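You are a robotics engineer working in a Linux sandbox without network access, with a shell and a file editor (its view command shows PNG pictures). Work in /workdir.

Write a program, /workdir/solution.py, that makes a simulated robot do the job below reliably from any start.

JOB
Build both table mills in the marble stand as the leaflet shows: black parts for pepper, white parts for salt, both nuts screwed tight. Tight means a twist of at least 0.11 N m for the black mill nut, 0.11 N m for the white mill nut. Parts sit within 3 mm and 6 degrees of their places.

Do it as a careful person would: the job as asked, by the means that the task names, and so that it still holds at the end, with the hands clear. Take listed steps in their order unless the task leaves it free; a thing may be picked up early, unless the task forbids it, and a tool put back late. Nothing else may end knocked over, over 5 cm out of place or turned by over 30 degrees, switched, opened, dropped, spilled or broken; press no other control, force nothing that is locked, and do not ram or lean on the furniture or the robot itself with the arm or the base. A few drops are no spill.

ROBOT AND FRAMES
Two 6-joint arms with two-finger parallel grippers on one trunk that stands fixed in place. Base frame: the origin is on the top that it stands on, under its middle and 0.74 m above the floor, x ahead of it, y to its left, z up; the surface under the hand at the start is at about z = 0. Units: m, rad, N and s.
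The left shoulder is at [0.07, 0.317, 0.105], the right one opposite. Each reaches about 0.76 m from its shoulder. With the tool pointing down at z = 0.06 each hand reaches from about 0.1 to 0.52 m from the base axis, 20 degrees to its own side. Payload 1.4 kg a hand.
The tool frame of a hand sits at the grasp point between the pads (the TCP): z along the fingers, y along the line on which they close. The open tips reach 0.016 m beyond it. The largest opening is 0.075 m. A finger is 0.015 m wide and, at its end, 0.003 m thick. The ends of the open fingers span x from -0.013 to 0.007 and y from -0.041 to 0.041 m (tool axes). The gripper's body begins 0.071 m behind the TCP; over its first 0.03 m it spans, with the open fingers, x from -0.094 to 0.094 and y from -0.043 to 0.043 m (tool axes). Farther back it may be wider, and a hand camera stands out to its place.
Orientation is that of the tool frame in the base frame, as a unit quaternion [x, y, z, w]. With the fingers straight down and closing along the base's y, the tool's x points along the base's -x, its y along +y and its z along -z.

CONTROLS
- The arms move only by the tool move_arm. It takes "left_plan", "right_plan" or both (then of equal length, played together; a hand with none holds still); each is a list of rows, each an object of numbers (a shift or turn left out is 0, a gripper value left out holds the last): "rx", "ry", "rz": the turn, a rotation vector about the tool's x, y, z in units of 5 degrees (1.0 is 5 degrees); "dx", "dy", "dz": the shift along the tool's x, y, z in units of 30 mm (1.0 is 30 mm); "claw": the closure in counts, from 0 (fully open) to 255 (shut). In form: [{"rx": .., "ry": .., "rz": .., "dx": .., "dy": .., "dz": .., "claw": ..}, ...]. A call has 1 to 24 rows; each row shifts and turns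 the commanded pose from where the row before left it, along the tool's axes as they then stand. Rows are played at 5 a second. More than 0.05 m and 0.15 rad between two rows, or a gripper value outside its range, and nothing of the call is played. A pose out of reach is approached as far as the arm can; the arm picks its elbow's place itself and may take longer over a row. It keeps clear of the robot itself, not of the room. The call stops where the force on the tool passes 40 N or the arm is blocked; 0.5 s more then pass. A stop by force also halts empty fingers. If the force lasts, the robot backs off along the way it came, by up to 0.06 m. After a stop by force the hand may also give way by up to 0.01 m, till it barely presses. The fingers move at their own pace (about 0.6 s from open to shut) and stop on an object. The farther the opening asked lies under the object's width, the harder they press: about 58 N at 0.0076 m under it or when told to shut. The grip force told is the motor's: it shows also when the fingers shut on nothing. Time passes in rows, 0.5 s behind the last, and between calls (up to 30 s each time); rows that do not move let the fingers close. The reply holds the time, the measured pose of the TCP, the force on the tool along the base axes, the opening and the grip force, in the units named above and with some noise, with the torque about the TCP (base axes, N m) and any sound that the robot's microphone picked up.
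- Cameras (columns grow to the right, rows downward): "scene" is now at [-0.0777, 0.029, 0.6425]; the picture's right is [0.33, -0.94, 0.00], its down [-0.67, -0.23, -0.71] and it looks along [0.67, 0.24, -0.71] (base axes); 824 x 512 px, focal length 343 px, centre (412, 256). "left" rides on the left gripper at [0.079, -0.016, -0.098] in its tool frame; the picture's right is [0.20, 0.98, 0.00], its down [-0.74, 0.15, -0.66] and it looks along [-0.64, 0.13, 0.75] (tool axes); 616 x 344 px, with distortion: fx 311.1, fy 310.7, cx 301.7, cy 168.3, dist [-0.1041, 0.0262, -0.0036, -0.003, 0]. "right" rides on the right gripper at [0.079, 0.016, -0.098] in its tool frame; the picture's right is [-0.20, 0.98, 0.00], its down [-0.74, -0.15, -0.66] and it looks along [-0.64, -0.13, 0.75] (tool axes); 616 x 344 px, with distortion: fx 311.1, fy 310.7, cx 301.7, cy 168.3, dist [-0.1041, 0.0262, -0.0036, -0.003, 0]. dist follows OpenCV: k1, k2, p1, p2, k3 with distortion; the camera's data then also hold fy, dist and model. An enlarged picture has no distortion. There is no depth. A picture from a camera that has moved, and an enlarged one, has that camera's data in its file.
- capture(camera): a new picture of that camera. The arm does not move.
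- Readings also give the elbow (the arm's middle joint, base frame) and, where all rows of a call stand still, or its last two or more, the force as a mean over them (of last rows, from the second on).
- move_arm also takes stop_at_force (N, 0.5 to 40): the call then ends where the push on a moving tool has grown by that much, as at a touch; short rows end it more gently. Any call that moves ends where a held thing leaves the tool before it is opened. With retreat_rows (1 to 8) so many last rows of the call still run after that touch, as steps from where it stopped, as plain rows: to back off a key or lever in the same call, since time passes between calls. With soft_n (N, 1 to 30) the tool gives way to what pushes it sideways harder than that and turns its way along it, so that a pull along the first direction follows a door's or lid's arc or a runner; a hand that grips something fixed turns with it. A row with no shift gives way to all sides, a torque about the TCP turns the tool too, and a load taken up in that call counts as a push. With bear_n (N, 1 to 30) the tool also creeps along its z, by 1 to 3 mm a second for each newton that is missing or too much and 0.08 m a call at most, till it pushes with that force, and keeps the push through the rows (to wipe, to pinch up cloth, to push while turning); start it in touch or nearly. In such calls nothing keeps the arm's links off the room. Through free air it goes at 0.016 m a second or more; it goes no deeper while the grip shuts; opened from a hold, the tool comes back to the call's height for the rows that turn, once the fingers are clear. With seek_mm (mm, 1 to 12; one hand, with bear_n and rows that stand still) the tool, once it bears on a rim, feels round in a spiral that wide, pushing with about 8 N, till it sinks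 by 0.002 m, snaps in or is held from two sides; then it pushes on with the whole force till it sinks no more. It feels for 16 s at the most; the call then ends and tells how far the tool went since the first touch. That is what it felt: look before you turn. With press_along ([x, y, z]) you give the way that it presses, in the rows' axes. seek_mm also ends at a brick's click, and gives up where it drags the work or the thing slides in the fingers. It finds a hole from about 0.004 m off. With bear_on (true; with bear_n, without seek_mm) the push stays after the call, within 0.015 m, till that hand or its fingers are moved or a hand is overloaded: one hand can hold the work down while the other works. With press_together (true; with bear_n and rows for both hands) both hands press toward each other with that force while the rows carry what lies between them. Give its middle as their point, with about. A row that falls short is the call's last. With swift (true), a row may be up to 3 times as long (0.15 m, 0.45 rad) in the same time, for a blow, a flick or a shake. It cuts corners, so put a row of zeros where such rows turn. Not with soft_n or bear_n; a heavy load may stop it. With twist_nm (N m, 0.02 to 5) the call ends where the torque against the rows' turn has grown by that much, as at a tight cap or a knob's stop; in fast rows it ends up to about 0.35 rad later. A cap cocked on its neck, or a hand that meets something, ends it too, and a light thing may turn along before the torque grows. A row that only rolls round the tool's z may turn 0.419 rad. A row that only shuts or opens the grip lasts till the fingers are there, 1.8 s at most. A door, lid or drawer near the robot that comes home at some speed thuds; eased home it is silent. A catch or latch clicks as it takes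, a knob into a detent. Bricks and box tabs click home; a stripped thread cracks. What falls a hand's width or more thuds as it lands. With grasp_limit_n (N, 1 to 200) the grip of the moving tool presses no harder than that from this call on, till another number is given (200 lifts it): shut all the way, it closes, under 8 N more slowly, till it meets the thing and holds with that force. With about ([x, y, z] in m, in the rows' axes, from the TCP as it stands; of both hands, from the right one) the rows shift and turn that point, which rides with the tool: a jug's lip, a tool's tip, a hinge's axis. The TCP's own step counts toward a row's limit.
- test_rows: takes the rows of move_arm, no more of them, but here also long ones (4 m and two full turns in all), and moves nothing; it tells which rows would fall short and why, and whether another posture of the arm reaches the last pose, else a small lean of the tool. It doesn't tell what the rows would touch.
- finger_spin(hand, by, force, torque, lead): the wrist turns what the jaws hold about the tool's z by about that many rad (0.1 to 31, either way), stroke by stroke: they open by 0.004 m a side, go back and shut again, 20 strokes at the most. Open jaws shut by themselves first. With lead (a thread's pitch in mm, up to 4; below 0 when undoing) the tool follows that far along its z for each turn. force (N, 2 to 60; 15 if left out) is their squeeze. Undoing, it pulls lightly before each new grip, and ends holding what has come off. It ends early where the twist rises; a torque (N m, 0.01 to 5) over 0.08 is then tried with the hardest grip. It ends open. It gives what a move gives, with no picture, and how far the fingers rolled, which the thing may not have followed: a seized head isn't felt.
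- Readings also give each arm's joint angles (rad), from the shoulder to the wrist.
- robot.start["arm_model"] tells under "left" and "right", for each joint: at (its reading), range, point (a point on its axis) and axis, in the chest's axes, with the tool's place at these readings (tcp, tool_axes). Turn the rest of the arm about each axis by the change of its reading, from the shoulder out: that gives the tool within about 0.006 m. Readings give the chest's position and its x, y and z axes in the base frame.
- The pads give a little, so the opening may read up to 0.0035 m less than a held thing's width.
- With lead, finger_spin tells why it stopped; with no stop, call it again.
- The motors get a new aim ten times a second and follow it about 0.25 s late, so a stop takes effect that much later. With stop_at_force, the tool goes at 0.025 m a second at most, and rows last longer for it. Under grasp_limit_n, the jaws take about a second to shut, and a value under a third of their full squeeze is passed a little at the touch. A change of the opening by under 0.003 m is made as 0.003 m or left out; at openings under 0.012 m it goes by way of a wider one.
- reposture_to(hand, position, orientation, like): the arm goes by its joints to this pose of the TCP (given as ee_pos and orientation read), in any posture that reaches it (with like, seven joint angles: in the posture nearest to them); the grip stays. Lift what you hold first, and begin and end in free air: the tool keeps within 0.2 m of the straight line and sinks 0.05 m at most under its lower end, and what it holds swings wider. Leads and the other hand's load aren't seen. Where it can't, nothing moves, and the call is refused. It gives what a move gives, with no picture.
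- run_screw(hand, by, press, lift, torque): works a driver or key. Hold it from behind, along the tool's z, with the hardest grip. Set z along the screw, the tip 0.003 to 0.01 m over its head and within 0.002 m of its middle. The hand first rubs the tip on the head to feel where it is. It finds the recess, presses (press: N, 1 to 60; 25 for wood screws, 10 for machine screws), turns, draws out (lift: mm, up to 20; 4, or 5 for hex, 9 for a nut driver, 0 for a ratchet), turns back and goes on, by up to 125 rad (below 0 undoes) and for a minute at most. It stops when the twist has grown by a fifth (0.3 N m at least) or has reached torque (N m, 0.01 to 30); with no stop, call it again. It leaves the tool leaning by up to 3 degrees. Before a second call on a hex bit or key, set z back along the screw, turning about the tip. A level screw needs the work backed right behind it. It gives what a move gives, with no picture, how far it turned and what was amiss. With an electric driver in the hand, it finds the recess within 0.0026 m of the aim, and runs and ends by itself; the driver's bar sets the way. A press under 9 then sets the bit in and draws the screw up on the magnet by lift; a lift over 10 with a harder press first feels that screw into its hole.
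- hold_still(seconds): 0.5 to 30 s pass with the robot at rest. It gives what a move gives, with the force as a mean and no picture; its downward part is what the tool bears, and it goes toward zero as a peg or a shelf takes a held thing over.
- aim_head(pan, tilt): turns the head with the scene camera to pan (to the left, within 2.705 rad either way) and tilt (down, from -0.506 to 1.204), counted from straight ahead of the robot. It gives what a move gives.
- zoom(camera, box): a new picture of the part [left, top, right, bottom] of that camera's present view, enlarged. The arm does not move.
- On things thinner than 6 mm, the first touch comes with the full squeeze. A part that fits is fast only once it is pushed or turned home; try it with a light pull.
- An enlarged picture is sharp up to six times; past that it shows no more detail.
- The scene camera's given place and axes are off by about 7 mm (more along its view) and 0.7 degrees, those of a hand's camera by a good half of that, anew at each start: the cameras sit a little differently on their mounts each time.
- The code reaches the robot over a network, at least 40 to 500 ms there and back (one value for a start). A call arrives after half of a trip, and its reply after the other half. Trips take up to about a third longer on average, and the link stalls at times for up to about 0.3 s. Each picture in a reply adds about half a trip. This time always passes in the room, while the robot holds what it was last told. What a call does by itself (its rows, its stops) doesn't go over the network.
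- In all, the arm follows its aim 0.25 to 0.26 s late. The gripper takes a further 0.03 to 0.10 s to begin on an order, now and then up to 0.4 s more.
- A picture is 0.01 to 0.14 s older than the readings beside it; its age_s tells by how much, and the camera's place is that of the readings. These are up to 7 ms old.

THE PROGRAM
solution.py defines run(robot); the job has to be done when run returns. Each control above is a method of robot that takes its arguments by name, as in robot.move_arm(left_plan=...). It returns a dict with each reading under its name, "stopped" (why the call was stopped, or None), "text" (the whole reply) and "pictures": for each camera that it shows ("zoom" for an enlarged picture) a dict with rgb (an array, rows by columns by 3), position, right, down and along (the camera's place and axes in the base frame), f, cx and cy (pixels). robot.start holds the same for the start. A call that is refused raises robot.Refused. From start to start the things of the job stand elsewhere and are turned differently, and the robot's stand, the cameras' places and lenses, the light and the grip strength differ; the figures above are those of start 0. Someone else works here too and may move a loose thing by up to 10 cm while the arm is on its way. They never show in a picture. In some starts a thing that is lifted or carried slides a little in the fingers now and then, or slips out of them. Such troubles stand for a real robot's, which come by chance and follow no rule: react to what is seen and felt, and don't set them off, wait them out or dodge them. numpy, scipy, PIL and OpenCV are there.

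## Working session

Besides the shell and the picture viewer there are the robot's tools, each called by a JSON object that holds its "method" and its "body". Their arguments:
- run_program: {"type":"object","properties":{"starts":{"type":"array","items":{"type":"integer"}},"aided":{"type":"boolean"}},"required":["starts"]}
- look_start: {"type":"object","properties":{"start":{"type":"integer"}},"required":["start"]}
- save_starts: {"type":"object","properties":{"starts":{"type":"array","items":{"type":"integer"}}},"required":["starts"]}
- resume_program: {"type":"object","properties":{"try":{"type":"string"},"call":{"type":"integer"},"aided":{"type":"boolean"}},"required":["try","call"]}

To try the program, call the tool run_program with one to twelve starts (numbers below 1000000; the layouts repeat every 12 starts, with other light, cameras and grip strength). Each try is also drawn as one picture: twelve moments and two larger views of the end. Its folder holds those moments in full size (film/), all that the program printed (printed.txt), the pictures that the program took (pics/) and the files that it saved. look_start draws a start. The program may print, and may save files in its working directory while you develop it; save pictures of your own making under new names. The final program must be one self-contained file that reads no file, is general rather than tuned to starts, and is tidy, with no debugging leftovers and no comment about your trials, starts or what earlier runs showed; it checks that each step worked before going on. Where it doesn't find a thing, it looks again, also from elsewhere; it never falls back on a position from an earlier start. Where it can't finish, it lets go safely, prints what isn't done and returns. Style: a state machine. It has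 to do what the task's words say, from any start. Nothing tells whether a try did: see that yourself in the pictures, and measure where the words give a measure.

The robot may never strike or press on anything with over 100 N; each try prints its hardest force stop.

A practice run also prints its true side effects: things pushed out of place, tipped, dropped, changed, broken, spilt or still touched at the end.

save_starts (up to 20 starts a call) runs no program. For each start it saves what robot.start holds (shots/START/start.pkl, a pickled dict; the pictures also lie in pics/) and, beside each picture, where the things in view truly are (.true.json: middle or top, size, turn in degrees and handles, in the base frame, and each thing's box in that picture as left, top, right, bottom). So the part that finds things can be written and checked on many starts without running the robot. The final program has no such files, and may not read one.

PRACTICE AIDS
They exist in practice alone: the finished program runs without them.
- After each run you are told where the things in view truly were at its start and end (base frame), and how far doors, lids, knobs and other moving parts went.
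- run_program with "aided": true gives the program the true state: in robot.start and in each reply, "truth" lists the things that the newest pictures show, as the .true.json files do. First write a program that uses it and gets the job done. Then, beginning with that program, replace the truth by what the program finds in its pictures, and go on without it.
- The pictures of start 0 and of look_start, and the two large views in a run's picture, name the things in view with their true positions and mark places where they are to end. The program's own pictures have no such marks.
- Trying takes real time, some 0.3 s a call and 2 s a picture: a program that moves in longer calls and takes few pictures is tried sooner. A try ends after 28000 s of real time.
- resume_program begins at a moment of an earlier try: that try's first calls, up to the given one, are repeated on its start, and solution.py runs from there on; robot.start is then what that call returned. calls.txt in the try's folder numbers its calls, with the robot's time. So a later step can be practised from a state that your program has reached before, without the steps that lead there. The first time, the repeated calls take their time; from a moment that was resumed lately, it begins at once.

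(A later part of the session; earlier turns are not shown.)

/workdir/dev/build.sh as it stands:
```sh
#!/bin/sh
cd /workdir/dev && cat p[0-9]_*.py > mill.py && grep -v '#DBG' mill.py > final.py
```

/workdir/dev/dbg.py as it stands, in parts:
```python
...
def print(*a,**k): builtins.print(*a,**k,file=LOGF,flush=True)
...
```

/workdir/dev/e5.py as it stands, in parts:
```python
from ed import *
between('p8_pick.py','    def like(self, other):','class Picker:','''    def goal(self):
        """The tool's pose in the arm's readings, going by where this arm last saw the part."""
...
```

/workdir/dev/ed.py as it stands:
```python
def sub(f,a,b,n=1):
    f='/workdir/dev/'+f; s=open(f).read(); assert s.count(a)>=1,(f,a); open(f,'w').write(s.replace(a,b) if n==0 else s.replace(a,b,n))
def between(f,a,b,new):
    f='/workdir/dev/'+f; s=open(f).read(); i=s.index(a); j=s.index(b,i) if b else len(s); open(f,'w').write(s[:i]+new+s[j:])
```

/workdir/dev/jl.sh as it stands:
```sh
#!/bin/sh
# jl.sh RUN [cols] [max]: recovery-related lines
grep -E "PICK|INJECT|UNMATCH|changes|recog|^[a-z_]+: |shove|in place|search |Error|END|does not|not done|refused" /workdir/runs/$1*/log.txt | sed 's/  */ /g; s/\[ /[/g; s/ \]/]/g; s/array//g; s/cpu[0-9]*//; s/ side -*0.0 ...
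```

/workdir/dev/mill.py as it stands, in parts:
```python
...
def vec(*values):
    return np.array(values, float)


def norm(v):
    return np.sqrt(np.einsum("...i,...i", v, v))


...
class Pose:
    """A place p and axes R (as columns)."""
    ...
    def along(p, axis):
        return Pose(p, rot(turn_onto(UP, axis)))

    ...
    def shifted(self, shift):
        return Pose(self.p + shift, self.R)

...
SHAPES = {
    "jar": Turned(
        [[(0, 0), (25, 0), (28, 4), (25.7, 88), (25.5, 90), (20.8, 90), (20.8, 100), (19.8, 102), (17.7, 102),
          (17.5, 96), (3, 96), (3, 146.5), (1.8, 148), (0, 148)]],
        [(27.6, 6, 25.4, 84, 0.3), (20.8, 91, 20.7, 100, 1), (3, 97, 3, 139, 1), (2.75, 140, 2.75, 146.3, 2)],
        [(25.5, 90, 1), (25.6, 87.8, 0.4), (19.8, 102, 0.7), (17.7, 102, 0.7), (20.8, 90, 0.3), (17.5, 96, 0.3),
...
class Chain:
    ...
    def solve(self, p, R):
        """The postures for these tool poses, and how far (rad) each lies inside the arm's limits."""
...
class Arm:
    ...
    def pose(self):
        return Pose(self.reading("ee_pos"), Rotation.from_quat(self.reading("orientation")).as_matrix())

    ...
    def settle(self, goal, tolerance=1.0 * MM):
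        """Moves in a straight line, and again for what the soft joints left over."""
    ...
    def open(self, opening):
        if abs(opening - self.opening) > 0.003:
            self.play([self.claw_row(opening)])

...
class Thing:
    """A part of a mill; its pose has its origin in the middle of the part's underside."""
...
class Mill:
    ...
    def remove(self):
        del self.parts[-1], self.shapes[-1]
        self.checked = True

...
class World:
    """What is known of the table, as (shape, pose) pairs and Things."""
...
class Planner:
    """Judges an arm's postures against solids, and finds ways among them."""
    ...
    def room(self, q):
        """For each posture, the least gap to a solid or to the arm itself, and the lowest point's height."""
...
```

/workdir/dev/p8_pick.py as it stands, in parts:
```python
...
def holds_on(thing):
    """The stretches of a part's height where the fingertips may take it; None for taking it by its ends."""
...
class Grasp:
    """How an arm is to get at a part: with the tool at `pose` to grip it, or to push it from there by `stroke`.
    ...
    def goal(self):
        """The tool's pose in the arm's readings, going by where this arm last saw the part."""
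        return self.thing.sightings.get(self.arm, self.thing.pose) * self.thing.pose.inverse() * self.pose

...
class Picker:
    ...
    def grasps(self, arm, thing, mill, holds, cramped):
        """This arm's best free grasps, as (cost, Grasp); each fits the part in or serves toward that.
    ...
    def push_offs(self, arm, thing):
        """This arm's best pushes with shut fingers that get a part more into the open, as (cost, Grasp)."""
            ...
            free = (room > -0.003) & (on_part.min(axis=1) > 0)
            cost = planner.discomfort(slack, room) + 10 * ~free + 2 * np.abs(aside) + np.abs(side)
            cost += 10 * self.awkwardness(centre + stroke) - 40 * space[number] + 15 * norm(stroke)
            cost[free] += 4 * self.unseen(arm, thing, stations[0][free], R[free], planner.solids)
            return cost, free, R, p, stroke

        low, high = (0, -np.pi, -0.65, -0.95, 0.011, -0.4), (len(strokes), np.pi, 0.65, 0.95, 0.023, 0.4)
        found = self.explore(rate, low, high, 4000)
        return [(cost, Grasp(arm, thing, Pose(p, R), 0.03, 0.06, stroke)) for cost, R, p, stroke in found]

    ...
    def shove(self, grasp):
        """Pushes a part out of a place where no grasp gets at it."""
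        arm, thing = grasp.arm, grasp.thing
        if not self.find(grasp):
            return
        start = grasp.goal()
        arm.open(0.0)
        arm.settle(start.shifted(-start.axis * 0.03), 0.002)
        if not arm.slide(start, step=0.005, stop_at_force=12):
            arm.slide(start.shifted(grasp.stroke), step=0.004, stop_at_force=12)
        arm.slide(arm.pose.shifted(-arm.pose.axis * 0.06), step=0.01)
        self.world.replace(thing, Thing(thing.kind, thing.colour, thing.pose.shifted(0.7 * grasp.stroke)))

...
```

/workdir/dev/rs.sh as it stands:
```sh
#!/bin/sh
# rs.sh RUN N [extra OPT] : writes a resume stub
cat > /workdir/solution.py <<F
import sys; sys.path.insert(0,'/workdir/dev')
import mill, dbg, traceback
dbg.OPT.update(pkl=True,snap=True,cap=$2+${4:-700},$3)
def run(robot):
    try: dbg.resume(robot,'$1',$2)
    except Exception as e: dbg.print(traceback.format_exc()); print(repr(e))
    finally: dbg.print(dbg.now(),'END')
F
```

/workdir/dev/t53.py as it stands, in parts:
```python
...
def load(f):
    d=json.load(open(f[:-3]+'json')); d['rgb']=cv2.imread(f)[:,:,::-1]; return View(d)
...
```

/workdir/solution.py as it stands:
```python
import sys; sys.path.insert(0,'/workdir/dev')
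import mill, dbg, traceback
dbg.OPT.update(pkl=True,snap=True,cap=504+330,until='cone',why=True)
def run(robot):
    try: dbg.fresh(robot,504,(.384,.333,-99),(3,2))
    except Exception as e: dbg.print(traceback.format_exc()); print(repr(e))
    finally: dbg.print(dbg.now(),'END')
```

```bash
cd /workdir/dev; cat > /tmp/e.py <<'E'
from ed import *
sub('p8_pick.py','Grasp(arm, thing, Pose(p, R), 0.03, 0.06, stroke)','Grasp(arm, thing, Pose(p, R), 0.0, 0.06, stroke)')
sub('p8_pick.py','''        arm.open(0.0)
        arm.settle(start''','''        arm.settle(start''')
E
PYTHONPATH=. python /tmp/e.py; sh build.sh; ls ../runs/044_start107/snap; cat > t58.py <<'E'
"""offers for parts lying against the left plate; readings off by dx"""
import pickle,numpy as np,mill,time,sys
from mill import *
np.set_printoptions(precision=3,suppress=True,linewidth=170)
j=pickle.load(open(f'/workdir/runs/044_start107/snap/{sys.argv[1]}.pkl','rb')); w=j.world
old=[t for t in w.loose if t.kind=='ring'][0]; w.loose.remove(old); w.clutter=[]; arm=j.crew.left
w.loose=[t for t in w.loose if norm(t.middle-(.1,.25,0))>.12]
for kind in sys.argv[2].split(','):
  S=SHAPES[kind]
  for dx in (0,-.006):
    out=[]
    for y in (.21,.24,.27,.3,.33,.36,.39):
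        t=Thing(kind,'white',Pose.along(vec(.094+S.radius,y-S.height/2,S.radius),vec(0,1,0))); w.loose.append(t)
        t.sightings[arm]=t.pose.shifted(vec(dx,0,.003))
        best=lambda G,o: max([round(float(Planner(arm,World.KEEP_OUT,g.opening,None).room(arm.chain.solve(np.array([g.goal().p+(g.stroke if g.stroke is not None else 0)*s for s in (0,.25,.5)]),np.broadcast_to(g.goal().R,(3,3,3)))[0])[0].min()*1000)) for c,g in G],default=-99)
        G=[o for h in holds_on(t) for cr in (0,1) for o in j.picker.grasps(arm,t,w.mills[1],h,bool(cr))]; P=j.picker.push_offs(arm,t)
        out.append(f'{y}: g{len(G)}/{best(G,0)} p{len(P)}/{best(P,0)}'); w.loose.remove(t)
    print(kind,dx,' | '.join(out),flush=True)
E
time python t58.py 557 ring,nut,cone,spring,crown
```

```text
539.pkl
557.pkl
598.pkl
638.pkl
688.pkl
722.pkl
756.pkl
771.pkl
810.pkl
first.npy
ring 0 0.21: g3/5 p3/-1 | 0.24: g1/4 p0/-99 | 0.27: g0/-99 p1/-1 | 0.3: g0/-99 p7/0 | 0.33: g0/-99 p15/4 | 0.36: g3/2 p13/11 | 0.39: g14/4 p14/14
ring -0.006 0.21: g0/-99 p9/8 | 0.24: g0/-99 p0/-99 | 0.27: g0/-99 p0/-99 | 0.3: g0/-99 p4/0 | 0.33: g0/-99 p6/2 | 0.36: g0/-99 p2/4 | 0.39: g0/-99 p27/11
nut 0 0.21: g3/2 p4/3 | 0.24: g1/3 p0/-99 | 0.27: g0/-99 p0/-99 | 0.3: g0/-99 p3/0 | 0.33: g0/-99 p7/7 | 0.36: g3/0 p7/6 | 0.39: g10/2 p30/10
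nut -0.006 0.21: g0/-99 p4/6 | 0.24: g0/-99 p0/-99 | 0.27: g0/-99 p0/-99 | 0.3: g0/-99 p0/-99 | 0.33: g0/-99 p2/-2 | 0.36: g0/-99 p0/-99 | 0.39: g0/-99 p30/9
cone 0 0.21: g2/2 p9/10 | 0.24: g1/2 p1/0 | 0.27: g0/-99 p2/0 | 0.3: g0/-99 p0/-99 | 0.33: g0/-99 p10/6 | 0.36: g3/-1 p2/-2 | 0.39: g8/1 p29/11
cone -0.006 0.21: g0/-99 p0/-99 | 0.24: g0/-99 p0/-99 | 0.27: g0/-99 p0/-99 | 0.3: g0/-99 p0/-99 | 0.33: g0/-99 p1/-2 | 0.36: g0/-99 p0/-99 | 0.39: g0/-99 p24/8
spring 0 0.21: g0/-99 p1/0 | 0.24: g0/-99 p0/-99 | 0.27: g0/-99 p0/-99 | 0.3: g0/-99 p0/-99 | 0.33: g0/-99 p0/-99 | 0.36: g0/-99 p12/4 | 0.39: g0/-99 p30/6
spring -0.006 0.21: g0/-99 p0/-99 | 0.24: g0/-99 p0/-99 | 0.27: g0/-99 p0/-99 | 0.3: g0/-99 p0/-99 | 0.33: g0/-99 p0/-99 | 0.36: g0/-99 p1/-2 | 0.39: g0/-99 p14/3
crown 0 0.21: g3/11 p14/9 | 0.24: g3/11 p6/6 | 0.27: g1/-1 p5/10 | 0.3: g1/-2 p13/12 | 0.33: g0/-99 p15/19 | 0.36: g4/9 p27/19 | 0.39: g19/11 p15/22
crown -0.006 0.21: g2/6 p15/7 | 0.24: g1/6 p0/-99 | 0.27: g0/-99 p3/0 | 0.3: g0/-99 p5/4 | 0.33: g0/-99 p13/14 | 0.36: g0/-99 p21/20 | 0.39: g15/5 p16/13
real	3m23.296s
user	4m29.613s
sys	0m21.961s
```

```bash
cd /workdir/dev; sh rs.sh 044_start107 557 "until='cone',why=True" 500; tail -5 ../runs/044_start107/calls.txt; grep -n "^55[5-9] " ../runs/044_start107/calls.txt
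```

```text
830 946.0 s move_arm
831 946.4 s zoom
832 946.9 s zoom
833 947.4 s zoom
834 948.0 s zoom
555:555 663.9 s zoom
556:556 664.5 s zoom
557:557 665.2 s zoom
558:558 671.2 s move_arm
559:559 672.5 s move_arm
```

{"method": "resume_program", "body": {"try": "044_start107", "call": 557, "aided": true}}

```text
start 107: the program ran to its end; ended at 876 s after 154 calls; force stops 0; side effects: none; picture: runs/045_start107/film.png
truly, at the start (base frame, m): marble mill stand middle [0.384, 0.333, 0.013], turned -99.0 degrees; peppercorn jar middle [0.432, 0.147, 0.074], turned -21.0 degrees; mill spring middle [0.512, 0.507, 0.008], turned 72.0 degrees; black grinding ring middle [0.318, 0.162, 0.012], turned 78.0 degrees; black grinding cone middle [0.215, 0.566, 0.01], turned -12.0 degrees; steel mill crown middle [0.508, -0.095, 0.025], turned 36.0 degrees; rock salt jar middle [0.363, 0.064, 0.074], turned -89.0 degrees; mill spring middle [0.374, 0.512, 0.008], turned -35.0 degrees; white grinding ring middle [0.149, 0.389, 0.012], turned -16.0 degrees; white grinding cone middle [0.432, 0.513, 0.01], turned 147.0 degrees; steel mill crown middle [0.19, 0.129, 0.025], turned 83.0 degrees; black mill nut middle [0.126, 0.201, 0.009], turned -10.0 degrees; white mill nut middle [0.429, 0.033, 0.009], turned -45.0 degrees; red crossbar middle [0.4, -0.3, 0.021], turned 0.0 degrees; bar rest middle [0.4, -0.255, 0.007], turned 0.0 degrees; funnel bridge middle [0.4, -0.215, 0.018], turned 0.0 degrees
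truly, at the end (base frame, m): marble mill stand middle [0.384, 0.333, 0.013], turned -99.0 degrees; peppercorn jar middle [0.402, 0.385, 0.086], turned 27.0 degrees; black grinding ring middle [0.403, 0.385, 0.12], turned 117.0 degrees; black grinding cone middle [0.215, 0.566, 0.01], turned -12.0 degrees; steel mill crown middle [0.508, -0.095, 0.025], turned 36.0 degrees; rock salt jar middle [0.382, 0.276, 0.086], turned -62.0 degrees; white grinding ring middle [0.383, 0.277, 0.12], turned 102.0 degrees; white grinding cone middle [0.432, 0.513, 0.01], turned 147.0 degrees; steel mill crown middle [0.19, 0.129, 0.025], turned 83.0 degrees; black mill nut middle [0.126, 0.201, 0.009], turned -10.0 degrees; white mill nut middle [0.429, 0.033, 0.009], turned -45.0 degrees
RuntimeError('until')
```

```bash
cd /workdir/dev; sh jl.sh 045 170 60
```

```text
 refused 569 llllll
[569 t683 ] PICK left white ring [111.2 360.1 17.] lying lean -0.23 side -0.54 open 0.0 hold -0.018
 shove white ring [0. 120. 0.]
 recog 572 ring+0.0:0.87/0.90 ring+0.0:0.87/0.90 ring+0.0:0.43/0.44 ring+0.0:0.33/0.31 pale 2.1 det 0.51 off [-4.6 5.2 7.5]
 UNMATCHED [('white grinding ring', ([105., 468., 17.]), 90)]
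[600 t726 ] PICK left white ring [111.2 444.1 17.] lying lean -0.1 open 0.054 hold 0.011
 recog 603 ring-0.1:0.73/0.76 ring+0.2:0.44/0.46 nut-1.0:0.48/0.46 nut+1.0:0.43/0.40 pale 2.22 det 0.44 off [-13. 14.7 9.1]
[606 t739 ] PICK left white ring [98.1 458.8 17.] lying lean -0.41 open 0.054 hold 0.007
 recog 609 ring-0.1:0.90/0.95 ring-0.1:0.90/0.94 ring+0.0:0.51/0.52 ring+1.0:0.33/0.34 pale 2.02 det 0.47 off [-1.9 11.1 9.2]
[648 t781 ] PICK left white ring [147.7 5.2 12.] lean 0.35 open 0.054 hold 0.012
 recog 651 ring+1.0:0.92/0.98 ring+1.0:0.92/0.98 nut-1.0:0.57/0.56 nut+1.0:0.41/0.39 pale 1.83 det 0.84 off [4.8 1.4 2.8]
the ring of the salt mill is in place
 if self.grasp.thing.kind==OPT.get('until'): raise RuntimeError('until')
RuntimeError: until
[711 t876 ] END
```

```bash
cd /workdir/runs/042_start105; awk '$2>480 && $2<1150 {printf "%s%s ", $1, substr($4,1,1)}' calls.txt | sed 's/\([0-9]*z \)\([0-9]*z \)\{5,\}/\1.. /g; s/\([0-9]*m \)\([0-9]*z \)\{2,4\}/\1+/g; s/\([0-9]*m +\)\([0-9]*m +\)\{3,\}/\1~~ /g' | fold -w 200; echo
```

```text
510z .. 519m 520t 521m +524t 525m 526z 527m 528z 529m 530z 531m 532z 533m 534z 535m 536m 537z 538t 539m 540m 541z .. 547m +~~ 571m 572m 573m +576m 577m 578z 579t 580m +583t 584m 585z 586m 587z 588m 58
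9z 590m 591z 592m 593m 594z 595t 596m 597m 598z .. 604m +~~ 624m 625m 626m +629m 630m 631z 632m 633t 634m +637t 638m 639z 640m 641z 642m 643z 644m 645m 646z 647t 648m 649m 650z .. 656m +~~ 764m 765m 7
66z .. 780t 781m 782m 783z .. 789m +~~ 941m 942m 943z .. 957m 958z 959m 960m 961m 962m 963m 964z .. 980t 981m +984t 985m 986z 987m 988z 989m 990z 991m 992m 993z 994t 995m 996m 997z .. 1003m +~~ 1039m 
1040m 1041z .. 1051m 1052m 1053z 1054t 1055m +1058t 1059m 1060z 1061m 1062z 1063m 1064z 1065m 1066z 1067m 1068z 1069m 1070m 1071z 1072t 1073m 1074m 1075z .. 1081m +~~ 1105m 1106m +1109m 1110m 1111z 11
12m 1113t 1114m +1117t 1118m 1119z 1120m 1121z 1122m 1123z 1124m 1125z 1126m 1127z 1128m 1129m 1130z 1131t 1132m 1133m 1134m 1135z .. 1141m +1145m +1149m +1153m 1154m 1155m +1159m 1160m +1163m 1164t 1
165m 1166m +1170m 1171z 1172m 1173z 1174m 1175m 1176z 1177m 1178z 1179m 1180m 1181z 1182m 1183z 1184m 1185m 1186z 1187m 1188z 1189m 1190m 1191z 1192m 1193z 1194m 1195m 1196z 1197m 1198z 1199m 1200m 12
01z 1202m 1203m 1204z 1205m 1206z 1207m 1208z 1209m 1210m 1211z 1212m 1213z 1214m 1215m 1216z 
```

```bash
cd /workdir; ls; ls dev; wc -l dev/final.py solution.py
```

```text
dev
pics
runs
shots
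solution.py
start0
__pycache__
bak10
bak11
bak6
bak7
bak8
bak9
build.sh
crops.py
dbg.py
ds.py
e1.py
e2.py
e3.py
e4.py
e5.py
e6.py
ed.py
emu.py
exp_aided1.py
final.py
final_032.py
g.sh
geo.py
gr.py
hc.py
jars.pkl
jl.sh
kin0.py
lay.py
lg.sh
lib0.py
lint.py
log.txt
mill.py
mont.py
ov.py
ovs.py
p1_base.py
p2_vision.py
p3_arm.py
p4_world.py
p5_survey.py
p6_plan.py
p7_scout.py
p8_pick.py
p9_fit.py
p9_job.py
pics.py
plot.py
rec.py
rep.py
rs.sh
show.py
sm.py
stub.py
stub_inject.py
t1.py
t10.py
t11.py
t12.py
t13.py
t14.py
t15.py
t16.py
t17.py
t18.py
t19.py
t2.py
t20.py
t21.py
t22.py
t23.py
t24.py
t25.py
t26.py
t27.py
t28.py
t29.py
t3.py
t30.py
t31.py
t32.py
t33.py
t34.py
t35.py
t36.py
t37.py
t38.py
t39.py
t4.py
t40.py
t41.py
t42.py
t43.py
t44.py
t45.py
t46.py
t47.py
t48.py
t49.py
t5.py
t50.py
t51.py
t52.py
t53.py
t54.py
t55.py
t56.py
t57.py
t58.py
t6.py
t7.py
t8.py
t9.py
vt.py
wrapl.py
  2879 dev/final.py
     7 solution.py
  2886 total
```

```bash
cd /workdir/dev; cat p9_fit.py
```

```text
# ---------------------------------------------------------------------------------- fitting parts in

class Gauge:
    """Tells where a part is in its mill's frame. Each camera measures well across its line of sight."""

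    def __init__(self, crew, mill, kind):
        self.crew, self.arm, self.mill, self.kind, self.part = crew, crew.left, mill, kind, SHAPES[kind]
        self.key = 0.044 if kind == "crown" else 0.0        # the height on the part that has to meet its mate
        self.cameras, self.vantages = [self.arm.camera], []
        self.seen, self.bias = {}, {}       # by camera: where it sees the mill, and how it misplaces the held part
        self.place, self.scores = None, []  # of the last reading
        self.frame = Pose(mill.well)        # the mill, in the left arm's readings
        self.neighbours = [(other.shape, Pose(other.well - mill.well))
                           for other in crew.world.mills if other.parts and other is not mill]
        place = crew.world.stand.shifted(-mill.well)
        stand = Block(place.point(STAND.corners) / MM,
                      [(place.point(line) / MM, weight) for line, weight in STAND.lines])
        if kind == "jar":
            self.base, self.span, self.marks = stand, (-0.02, 0.02), np.array(circle(0, 0, 0.01, 0.05))
        else:
            self.base = mill.shapes[STEPS.index(kind) - 1]
            self.span, self.marks = (0.02, 0.16), np.array(circle(0, 0, 0.07, 0.028) + circle(0, 0, 0.15, 0.02))
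        self.scene = Group([(self.base, ORIGIN)] + self.neighbours + [(stand, ORIGIN)] * (kind != "jar"))

    def expected(self):
        return self.frame.inverse() * self.arm.pose * self.arm.grip

    def fingers(self, place):
        """The left fingers for a camera that sees the mill at `place`."""
        return [(shape, place * self.frame.inverse() * pose) for shape, pose in self.arm.fingers()]

    def screens(self, camera, place):
        """What may hide mill or part from this camera, which sees the mill at `place`."""
        neighbours = [(shape, place * pose) for shape, pose in self.neighbours]
        return neighbours + [self.arm.body(0.7)] * (camera is self.crew.head)

    def fit_mill(self, camera, part, close, guesses):
        """Fits the mill, in a picture that also holds the part, by guesses (pose, spread, tilt) till one does well."""
        place, spread, _ = guesses[0]
        part = place * part
        marks = place.point(self.marks)
        if close:
            marks = [part.on_axis(-0.025), part.on_axis(0.028), place.on_axis(GATES[self.kind][0][0] - 0.02)]
        view = camera.look(np.vstack([marks, part.point(self.part.corners)]), 2 * np.max(spread))
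        screens = self.screens(camera, place) + self.fingers(place) + [(self.part, part)]
        best = None
        for guess in guesses:
            if best is None or best.score < 0.75:
                fit = Fit(view, self.base, *guess, screens, self.span).run()
                best = fit if best is None or fit.score > best.score + 0.06 else best
        return best

    def first_sight(self, camera, part):
        """Guesses for the mill, from a picture of the whole stand. A camera errs most in where it points."""
        own = camera is self.arm.camera
        well = self.frame if own else Pose(self.mill.well)
        view = camera.look(well.point(self.scene.corners), 0.02)
        screens = self.fingers(well) + [(self.part, well * part)] + [self.arm.body(0.7)] * (not own)
        pose = rough_fit(view, self.scene, well, screens, np.mean(self.span)).pose
        thought, seen = (place.on_axis(np.mean(self.span)) - view.eye for place in (well, pose))
        aimed = well.turned(turn_onto(thought, seen), view.eye)
        sight = aimed.p - view.eye
        guesses = [(aimed, lopsided(sight, 0.008, 0.003), lopsided(sight, 0.05, 0.03)), (pose, 0.003, 0.02)]
        return guesses[::-1] if own else guesses

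    def find_mill(self, camera, part):
        """The fit of the mill for this camera; the part should be at this pose on it."""
        own = camera is self.arm.camera
        if camera not in self.seen:
            fit = self.fit_mill(camera, part, False, self.first_sight(camera, part))
            self.seen[camera] = fit.pose
        elif own:
            fit = self.fit_mill(camera, part, False, [(self.frame, 0.003, 0.015)])
        if not own:
            guesses = [(self.seen[camera], vec(0.002, 0.002, rise), 0.004) for rise in (0.0004, 0.003)]
            fit = self.fit_mill(camera, part, self.kind != "jar", guesses)
        if fit.score < 0.45:
            del self.seen[camera]
            return None
        self.seen[camera] = fit.pose
        self.frame = fit.pose if own else self.frame
        return fit

    def find_hand(self, camera, base, spread):
        """Where the mill would be, going by the left fingers in another camera's picture; None if they don't show."""
        tool = base.pose * self.frame.inverse() * self.arm.pose
        shape = finger_pair(1 if tool.local(base.view.eye)[1] > 0 else -1, self.arm.opening)
        screens = self.screens(camera, base.pose) + [(self.base, base.pose), (self.part, base.pose * self.expected())]
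        fit = Fit(base.view, shape, tool, spread, 0.015, screens).run()
        self.hand = fit  #DBG
        return fit.pose * tool.inverse() * base.pose if fit.score > 0.5 else None

    def find_part(self, camera, base, guess, sights, held):
        """Fits the part in the mill's picture; near the line on which another camera saw it, if one did."""
        shape, jar = self.part, self.kind == "jar"
        narrow, wide, tilt = (0.008, 0.014, 0.1) if jar else (0.003, 0.012, 0.04)
        for guess, eye, _ in list(sights.values())[:1]:
            line = base.pose.R @ (guess.p - eye)
            narrow, wide, tilt = lopsided(line, 0.003, 0.001), lopsided(line, 0.012, 0.002), 0.03
            if self.kind == "spring" and held:
                shape, narrow = SPRING_END, narrow + lopsided(base.pose.axis, 0.0015, 0.0)
        hand = held and not jar and self.find_hand(camera, base, wide)
        place = hand or base.pose
        screens = self.screens(camera, base.pose) + self.fingers(place) + [(self.base, base.pose)]
        searches = [(wide, 0.42 if jar else 0.52)] if held else []
        if hand or jar or not held or len(self.scores) > 1:
            searches.insert(0, (narrow, 0.36 if held and (jar or shape is SPRING_END) else 0.42))
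        for spread, least in searches:
            fit = Fit(base.view, shape, place * guess, spread, tilt, screens).run()
            if fit.score > least:
                return fit
        return None

    def read(self, resting=None):
        """The part's pose: of the held part, or of one that should be `resting` at this height."""
        arm, sights, held = self.arm, {}, resting is None
        expected = self.expected if held else lambda: Pose(UP * resting)
        for camera in self.cameras:
            own = camera is arm.camera
            if own and self.kind == "jar":
                if held:
                    arm.review_grip()
                continue
            base = self.find_mill(camera, expected())
            if own and held:
                part = arm.review_grip([(self.base, self.frame)])
            else:
                part = base and self.find_part(camera, base, expected(), sights, held)
            if base and part:
                eye = base.pose.local(base.view.eye)
                sights[camera] = base.pose.inverse() * part.pose, eye, min(base.score, part.score)
            self.log(camera, base, base and part)  #DBG
        self.scores = [score for *_, score in sights.values()]
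        if not sights:
            raise Gone(f"the {self.kind} is not seen at the {self.mill}")
        if held and len(sights) == 1:
            sights = {camera: (pose.shifted(-self.bias.get(camera, np.zeros(3))), *rest)
                      for camera, (pose, *rest) in sights.items()}
        play = 0.004 if held else 0.0005 if self.kind == "nut" else 0.0015
        pose = self.place = self.fuse(sights.values(), expected(), play)
        if held:
            if len(sights) > 1:
                self.bias = {camera: seen.on_axis(self.key) - pose.on_axis(self.key)
                             for camera, (seen, *_) in sights.items()}
            part = arm.pose * arm.grip
            self.frame = Pose.along(part.p, self.frame.R @ (expected().axis + UP - pose.axis))
            self.frame = self.frame.shifted(part.on_axis(self.key) - self.frame.point(pose.on_axis(self.key)))
        return pose

    def sees(self, resting, witnesses):
        """Whether this many cameras see the part about this height, one of them clearly."""
            self.read(resting)
        return len(self.scores) >= witnesses and max(self.scores) > 0.56

    def fuse(self, sights, prior, play):
        """Joins the cameras' poses, each weighed by what it can tell, with a prior that has `play` sideways."""
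        weights = [np.diag(1 / vec(play, play, 0.006) ** 2)], [np.eye(3) / 0.06 ** 2]
        values = [prior.on_axis(self.key)], [prior.axis]
        for pose, eye, score in sights:
            distance, way = norm(pose.p - eye), unit(pose.on_axis(self.key) - eye)
            along, sideways = np.outer(way, way), np.outer(*[unit(np.cross(way, UP))] * 2)
            blur, depth_blur = 0.00015 + 0.0005 * distance, 0.015 * distance
            weights[0].append(score ** 2 * ((np.eye(3) - along) / blur ** 2 + along / depth_blur ** 2))
            weights[1].append(score ** 2 * (sideways / 0.01 ** 2 + (np.eye(3) - sideways) / 0.04 ** 2))
            values[0].append(pose.on_axis(self.key))
            values[1].append(pose.axis)
        point, axis = (np.linalg.solve(sum(W), sum(w @ v for w, v in zip(W, V))) for W, V in zip(weights, values))
        return Pose.along(point - unit(axis) * self.key, unit(axis))

    @property
    def spot(self):
        """How far off the mill's axis the part was last seen."""
        return at_height(self.place.on_axis(self.key), 0)

    def tool_for(self, height, spot):
        """The tool's pose that brings the held part squarely to this height."""
        held = self.arm.pose * self.arm.grip
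        turn, key = turn_onto(held.axis, self.frame.axis), held.on_axis(self.key)
        turn *= np.clip(1 - 0.012 / (norm(turn) + 1e-9), 0, 1)
        return self.arm.pose.turned(turn, key).shifted(spot + UP * (height + self.key) - self.frame.local(key))


class Aim:
    """Where a mill's axis lies in a gauge's readings, which are a little off; each try at a gate tells more."""

    SPOTS = np.stack(grid(*[np.linspace(-4, 4, 33) * MM] * 2, [0.0]), axis=1)

    def __init__(self):
        self.belief = (1 + (norm(self.SPOTS) / (1.6 * MM)) ** 2) ** -2.5

    def chances(self, spots, play):
        """Of getting through from each of these spots, for each place that the axis may have."""
        return 0.5 + 0.5 * np.tanh((play - cdist(spots, self.SPOTS)) / (0.5 * MM))

    def best(self, play):
        return self.SPOTS[np.argmax(self.chances(self.SPOTS, play) @ self.belief)]

    def note(self, spot, play, passed):
        chance = self.chances(spot[None], play)[0]
        self.belief *= 0.15 + (chance if passed else 1 - chance)


class Fitter:
    """Fits the part in the left hand into its mill, and screws nuts down."""

    PUSH = 0.0055       # how far past a gate a part is told to go
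    SAFE = 20           # N; the force that stops a part's moves over a mill
    SWING = 1.6         # of one stroke at a nut
    NUT_HOLD, NUT_OPENING = 0.007, 0.04

    def __init__(self, crew):
        self.crew, self.world, self.arm = crew, crew.world, crew.left

    def berth(self, mill, kind, grip):
        """A posture that holds a part, gripped like this, over its mill; None if there is none."""
        if grip.axis[2] > -0.7 or grip.axis[0] > 0.05 or abs(grip.local(TIPS)[2] - HOLDS[kind]) > 0.015:
            return None
        spins = TURNS + self.crew.chance.uniform(0, 0.17)
        stations = [(HOVERS[kind], 0.0), (GATES[kind][0][0], 0.0), (RELEASES[kind] + 0.003, 0.0)]
        stations += [(SEATS[kind], -self.SWING * share) for share in (0.33, 0.67, 1.0)] * (kind == "nut")
        upright = Pose.along(np.zeros(3), grip.axis).R.T
        R = np.array([[rot(UP * (spin + swing)) @ upright for _, swing in stations] for spin in spins])
        p = mill.well + np.array([UP * height for height, _ in stations]) - R @ grip.p
        planner = self.crew.planner(self.arm, 2 * SHAPES[kind].radius + 0.02, without=(mill, STAND))
        q, slack, room = planner.judge(p, R)
        cost = planner.discomfort(slack, room) + 0.5 * np.abs(q[:, 0, 5] + q[:, -1, 5])
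        if kind == "jar":
            cost += 1.5 * planner.hiding(q[:, 1], mill.well + circle(0, 0, 0.014, 0.04)[::4], self.crew.head.whole.eye)
        else:       # the left camera should look across the right one, which looks along y
            cost += 0.8 * unit(R[:, 0] @ self.arm.camera.sight * vec(1, 1, 0))[:, 1] ** 2
        order = [i for i in np.argsort(cost)[:8] if room[i] > 0]
        allowed = (i for i in order if self.arm.reaches(list(map(Pose, p[i], R[i]))))
        return q[next(allowed, order[0]), 0] if order else None

    def approach(self, mill, kind, posture):
        """Brings the left hand over a mill and has that watched."""
        self.crew.travel(self.arm, posture)
        gauge = Gauge(self.crew, mill, kind)
        self.watch(gauge)
        return gauge

    def watch(self, gauge):
        """Brings the right camera to a new place that shows the mill from the side; if need be, the head helps."""
        crew, mill, jar = self.crew, gauge.mill, gauge.kind == "jar"
        heights = (0.1, 0.125, 0.148, 0.155 + gauge.part.height / 2)
        shaft = [(0.02 * (-1) ** i, 0, z) for i, z in enumerate(heights)]
        points = mill.well + (circle(0, 0, 0.014, 0.03)[:40:5] if jar else shaft)
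        others = [other.well for other in self.world.mills if other.parts and other is not mill]
        screens = self.world.solids(without=(mill, STAND)) + [self.arm.body(0.5)]
        screens += [(drum(18, 160), Pose(well)) for well in others]
        partner = crew.head.whole.eye if jar else self.arm.pose.point(self.arm.camera.place)
        for leans in ((0.25, 0.4, 0.55), (0.6, 0.75, 0.9))[not jar:]:
            posture = crew.planner(crew.right, WIDEST).vantage(points, screens, others, leans, partner, gauge.vantages)
            if posture is not None:
                break
        gauge.cameras, gauge.seen = [self.arm.camera], {}
        if jar or posture is None or gauge.vantages:
            gauge.cameras.append(crew.head)
        if posture is not None:
            gauge.cameras.insert(1, crew.right.camera)
            crew.right.open(WIDEST)
            crew.travel(crew.right, posture)
            gauge.vantages.append(crew.right.pose.point(crew.right.camera.place))

    def hover(self, mill, kind, height):
        """Opens the left hand; gives a posture over the mill from which it could grip the part at this height."""
        self.arm.open(2 * SHAPES[kind].radius + 0.02)
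        for lean in (0.35, 0.45, 0.55, 0.65)[kind == "jar":]:
            posture = self.berth(mill, kind, tips_at(UP * height, pointing(0.0, lean)).inverse())
            if posture is not None:
                return posture
        raise Trouble(f"the left hand cannot get at the {kind} of the {mill}")

    def move_part(self, gauge, height, aim):
        """Moves the part to this height and toward the aim; a small miss only in part, as the joints stick and slip."""
        miss = gauge.spot - aim
        goal = gauge.tool_for(height, aim + 0.3 * miss * (norm(miss) < 0.0025))
        self.arm.slide(goal, step=0.006, stop_at_force=self.SAFE)
        self.arm.check_load()
        gauge.read()

    def align(self, gauge, gate, aim, play):
        """Brings the part in line just over a gate, sinking a little with each correction."""
        tolerance = max(0.8 * play, 0.9 * MM)
        for clear in (0.011, 0.008, 0.006, 0.005, 0.004, 0.004, 0.004, None):
            miss, tilt, over = norm(gauge.spot - aim), angle_between(gauge.place.axis, UP), gauge.place.p[2] - gate
            if max(miss / tolerance, tilt / 0.035) < (1 if clear else 2.5) and 0.001 < over < 0.009:
                return
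            if clear:
                self.move_part(gauge, gate + np.clip(over, 0.004, clear), aim)
        raise Trouble(f"the {gauge.kind} does not come in line with the {gauge.mill}")

    def peck(self, gauge, rise, shift, sink):
        """Lifts the part, shifts it and pushes it down; tells whether the force stopped that."""
        steps = [UP * rise * t for t in (0, 0.5, 1)] + [shift + UP * (rise - sink * t) for t in (0, 0, 0.4, 0.7, 1)]
        stopped = self.arm.play(self.arm.rows([self.arm.pose.shifted(step) for step in steps]), stop_at_force=self.SAFE)
        self.arm.check_load()
        if angle_between(gauge.read().axis, UP) > 0.3:
            raise Trouble(f"the {gauge.kind} has turned in the fingers")
        return stopped

    def pass_gate(self, gauge, gate, play, aim):
        """Tries the part at a gate with short pushes, each time where it most likely gets through."""
        for _ in range(4):
            self.align(gauge, gate, aim.best(play), play)
            if play > 3 * MM:
                return
            rise, sink = 0.0, gauge.place.p[2] - gate + self.PUSH
            for _ in range(4):
                stopped = self.peck(gauge, rise, 0.8 * (aim.best(play) - gauge.spot), sink)
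                passed = gauge.place.p[2] < gate - 0.002
                aim.note(gauge.spot, play, passed)
                if passed:
                    return
                if stopped:
                    break
                rise = sink = self.PUSH + 0.004
            self.lift(gauge, 0.005 + self.PUSH * (not stopped))
        raise Trouble(f"the {gauge.kind} keeps catching on the {gauge.mill}")

    def lift(self, gauge, rise):
        self.arm.slide(self.arm.pose.shifted(UP * rise), step=0.004)
        gauge.read()

    def sight(self, gauge):
        """The first reading of the held part, by two cameras; for a jar, one will do in the end."""
        for attempt in range(5):
            if attempt in (2, 4):
                self.watch(gauge)
            self.arm.check_load()
                gauge.read()
            if len(gauge.scores) > (gauge.kind != "jar" or attempt < 2):
                return gauge.place
        raise Trouble(f"no two cameras see the {gauge.kind} over the {gauge.mill}")

    def insert(self, gauge):
        """Takes the part through its gates and down to where it is let go; higher if it has slid up in the fingers."""
        kind, aim, height = gauge.kind, Aim(), self.sight(gauge).p[2]
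        for gate, play in GATES[kind]:
            if gate < height + 0.003:
                self.pass_gate(gauge, gate, play, aim)
        slid = np.clip(HOLDS[kind] - self.arm.grip.local(TIPS)[2], 0, 0.005) * (kind in ("spring", "cone"))
        if gauge.place.p[2] > RELEASES[kind] + slid + 0.0015:
            goal = gauge.tool_for(RELEASES[kind] + slid - 0.001, (gauge.spot + aim.best(play)) / 2)
            self.arm.slide(goal, step=0.004, stop_at_force=12)

    def fit_in(self, gauge):
        arm, kind = self.arm, gauge.kind
        self.insert(gauge)
        if kind == "nut":
            self.start_thread(gauge)
        arm.let_go()
        gauge.mill.add(kind)
        if kind != "nut":
            arm.slide(arm.pose.shifted(-arm.pose.axis * 0.05), step=0.008)

    def seated(self, gauge, witnesses):
        """Whether a part sits in its place, rather than at a gate. At least this many cameras have to see it."""
        low = SEATS[gauge.kind]
        high, places = RELEASES["nut"] if gauge.kind == "nut" else low, {}
        for attempt in range(3):
            if attempt:
                self.watch(gauge)
            for height in [high] + [gate for gate, _ in GATES[gauge.kind] if gate > high + 0.005]:
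                if max(places, default=0.0) < 1.2 and gauge.sees(height, witnesses):
                    places[sum(gauge.scores) + 0.1 * (height == high)] = gauge.place
            if places:
                place = gauge.place = places[max(places)]
                in_line = norm(place.p[:2]) < 0.004 and angle_between(place.axis, UP) < 0.1
                return in_line and low - 0.007 < place.p[2] < high + 0.003
        raise Gone(f"the {gauge.kind} is not seen on the {gauge.mill}")

    def arc(self, frame, angle, step):
        """The poses that turn the hand about the mill's axis."""
        return [self.arm.pose.turned(frame.axis * turn, frame.p)
                for turn in np.linspace(0, angle, int(abs(angle) / step) + 2)]

    def pressed_stroke(self, frame, press, twist):
        """Presses the held nut along the mill's axis and turns it; tells whether the twist stopped that at once."""
        arm, before = self.arm, self.arm.pose
        down = [float(v) for v in -frame.axis @ arm.pose.R]
        rows = arm.rows([arm.pose] * 5 + self.arc(frame, -self.SWING, 0.085))
        stopped = arm.play(rows, bear_n=press, press_along=down, twist_nm=twist)
        if not stopped:
            arm.slide(arm.pose.shifted(UP * press * 0.4 * MM))
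        self.turned = norm(rotvec_of(arm.pose.R @ before.R.T))  #DBG
        return stopped and norm(rotvec_of(arm.pose.R @ before.R.T)) < 0.35

    def start_thread(self, gauge):
        """Turns the nut onto its thread, and tries it with a light pull."""
        self.pressed_stroke(gauge.frame, 5, 0.3)
        self.arm.check_load()
        self.arm.slide(self.arm.pose.shifted(UP * 0.004), step=0.002, stop_at_force=10)
        if gauge.read().p[2] > RELEASES["nut"] + 0.0015:
            raise Trouble(f"the nut did not take the thread of the {gauge.mill}")
        self.arm.slide(self.arm.pose.shifted(-UP * 0.003), step=0.002, stop_at_force=8)

    def aim_at_nut(self, gauge, height, axes):
        """Sets the open fingers round the nut; tells how high the nut is."""
        for _ in range(5):
            height = gauge.read(resting=height).p[2]
            goal = tips_at(gauge.frame.on_axis(height + self.NUT_HOLD), axes)
            miss = norm(goal.p - self.arm.pose.p)
            if miss > 0.0015:
                self.arm.slide(goal, step=0.005, stop_at_force=12 if miss > 0.004 else None)
            if miss < 0.004 and norm(goal.p - self.arm.pose.p) < 0.002:
                return height
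        raise Trouble(f"the fingers do not get round the nut of the {gauge.mill}")

    def screw(self, mill):
        """Runs the nut down with light strokes; then presses, so that the jar holds, and turns till the twist rises."""
        self.crew.travel(self.arm, self.hover(mill, "nut", self.NUT_HOLD))
        arm, gauge = self.arm, Gauge(self.crew, mill, "nut")
        arm.open(self.NUT_OPENING)
        heights = [gauge.read(resting=RELEASES["nut"] - 0.003).p[2]]
        axes = rot(turn_onto(UP, gauge.frame.axis)) @ arm.pose.R
        heights.append(self.aim_at_nut(gauge, heights[-1], axes))
        while heights[-1] > SEATS["nut"] + 0.0011 and (len(heights) < 8 or heights[-1] < heights[-7] - 0.0005):
            arc = self.arc(gauge.frame, -self.SWING, 0.146)
            rows = [arm.claw_row(0.0), *arm.rows(arc), arm.claw_row(self.NUT_OPENING), *arm.rows(arc[::-1])]
            arm.play(rows, grasp_limit_n=GRIP_FORCE)
            self.report(heights[-1], False, False)  #DBG
            heights.append(self.aim_at_nut(gauge, heights[-1], axes))
        stops, nut = 0, Thing("nut", mill.colour, Pose(mill.well))
        for press in np.minimum(np.linspace(13, 25, 30), 19):
            arm.take(nut, gauge.frame * Pose(UP * heights[-1]), GRIP_FORCE + 10)
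            stops = stops + 1 if self.pressed_stroke(gauge.frame, press, 0.33) else 0
            self.report(heights[-1], press, stops)  #DBG
            arm.open(self.NUT_OPENING)
            arm.load = None
            if stops == 2:
                if heights[-1] > SEATS["nut"] + 0.002:
                    raise Trouble(f"the nut of the {mill} jams above its seat")
                arm.slide(arm.pose.shifted(0.04 * UP - 0.02 * arm.pose.axis), step=0.01)
                mill.tight = True
                return
            back = rotvec_of(axes @ arm.pose.R.T) @ gauge.frame.axis
            lift = UP * max(0.0, heights[-1] + self.NUT_HOLD + 0.002 - gauge.frame.local(arm.pose.point(TIPS))[2])
            arm.play(arm.rows([arm.pose] + [pose.shifted(lift) for pose in self.arc(gauge.frame, back, 0.146)]))
            heights.append(self.aim_at_nut(gauge, heights[-1], axes))
        raise Trouble(f"the nut of the {mill} does not get tight")
```

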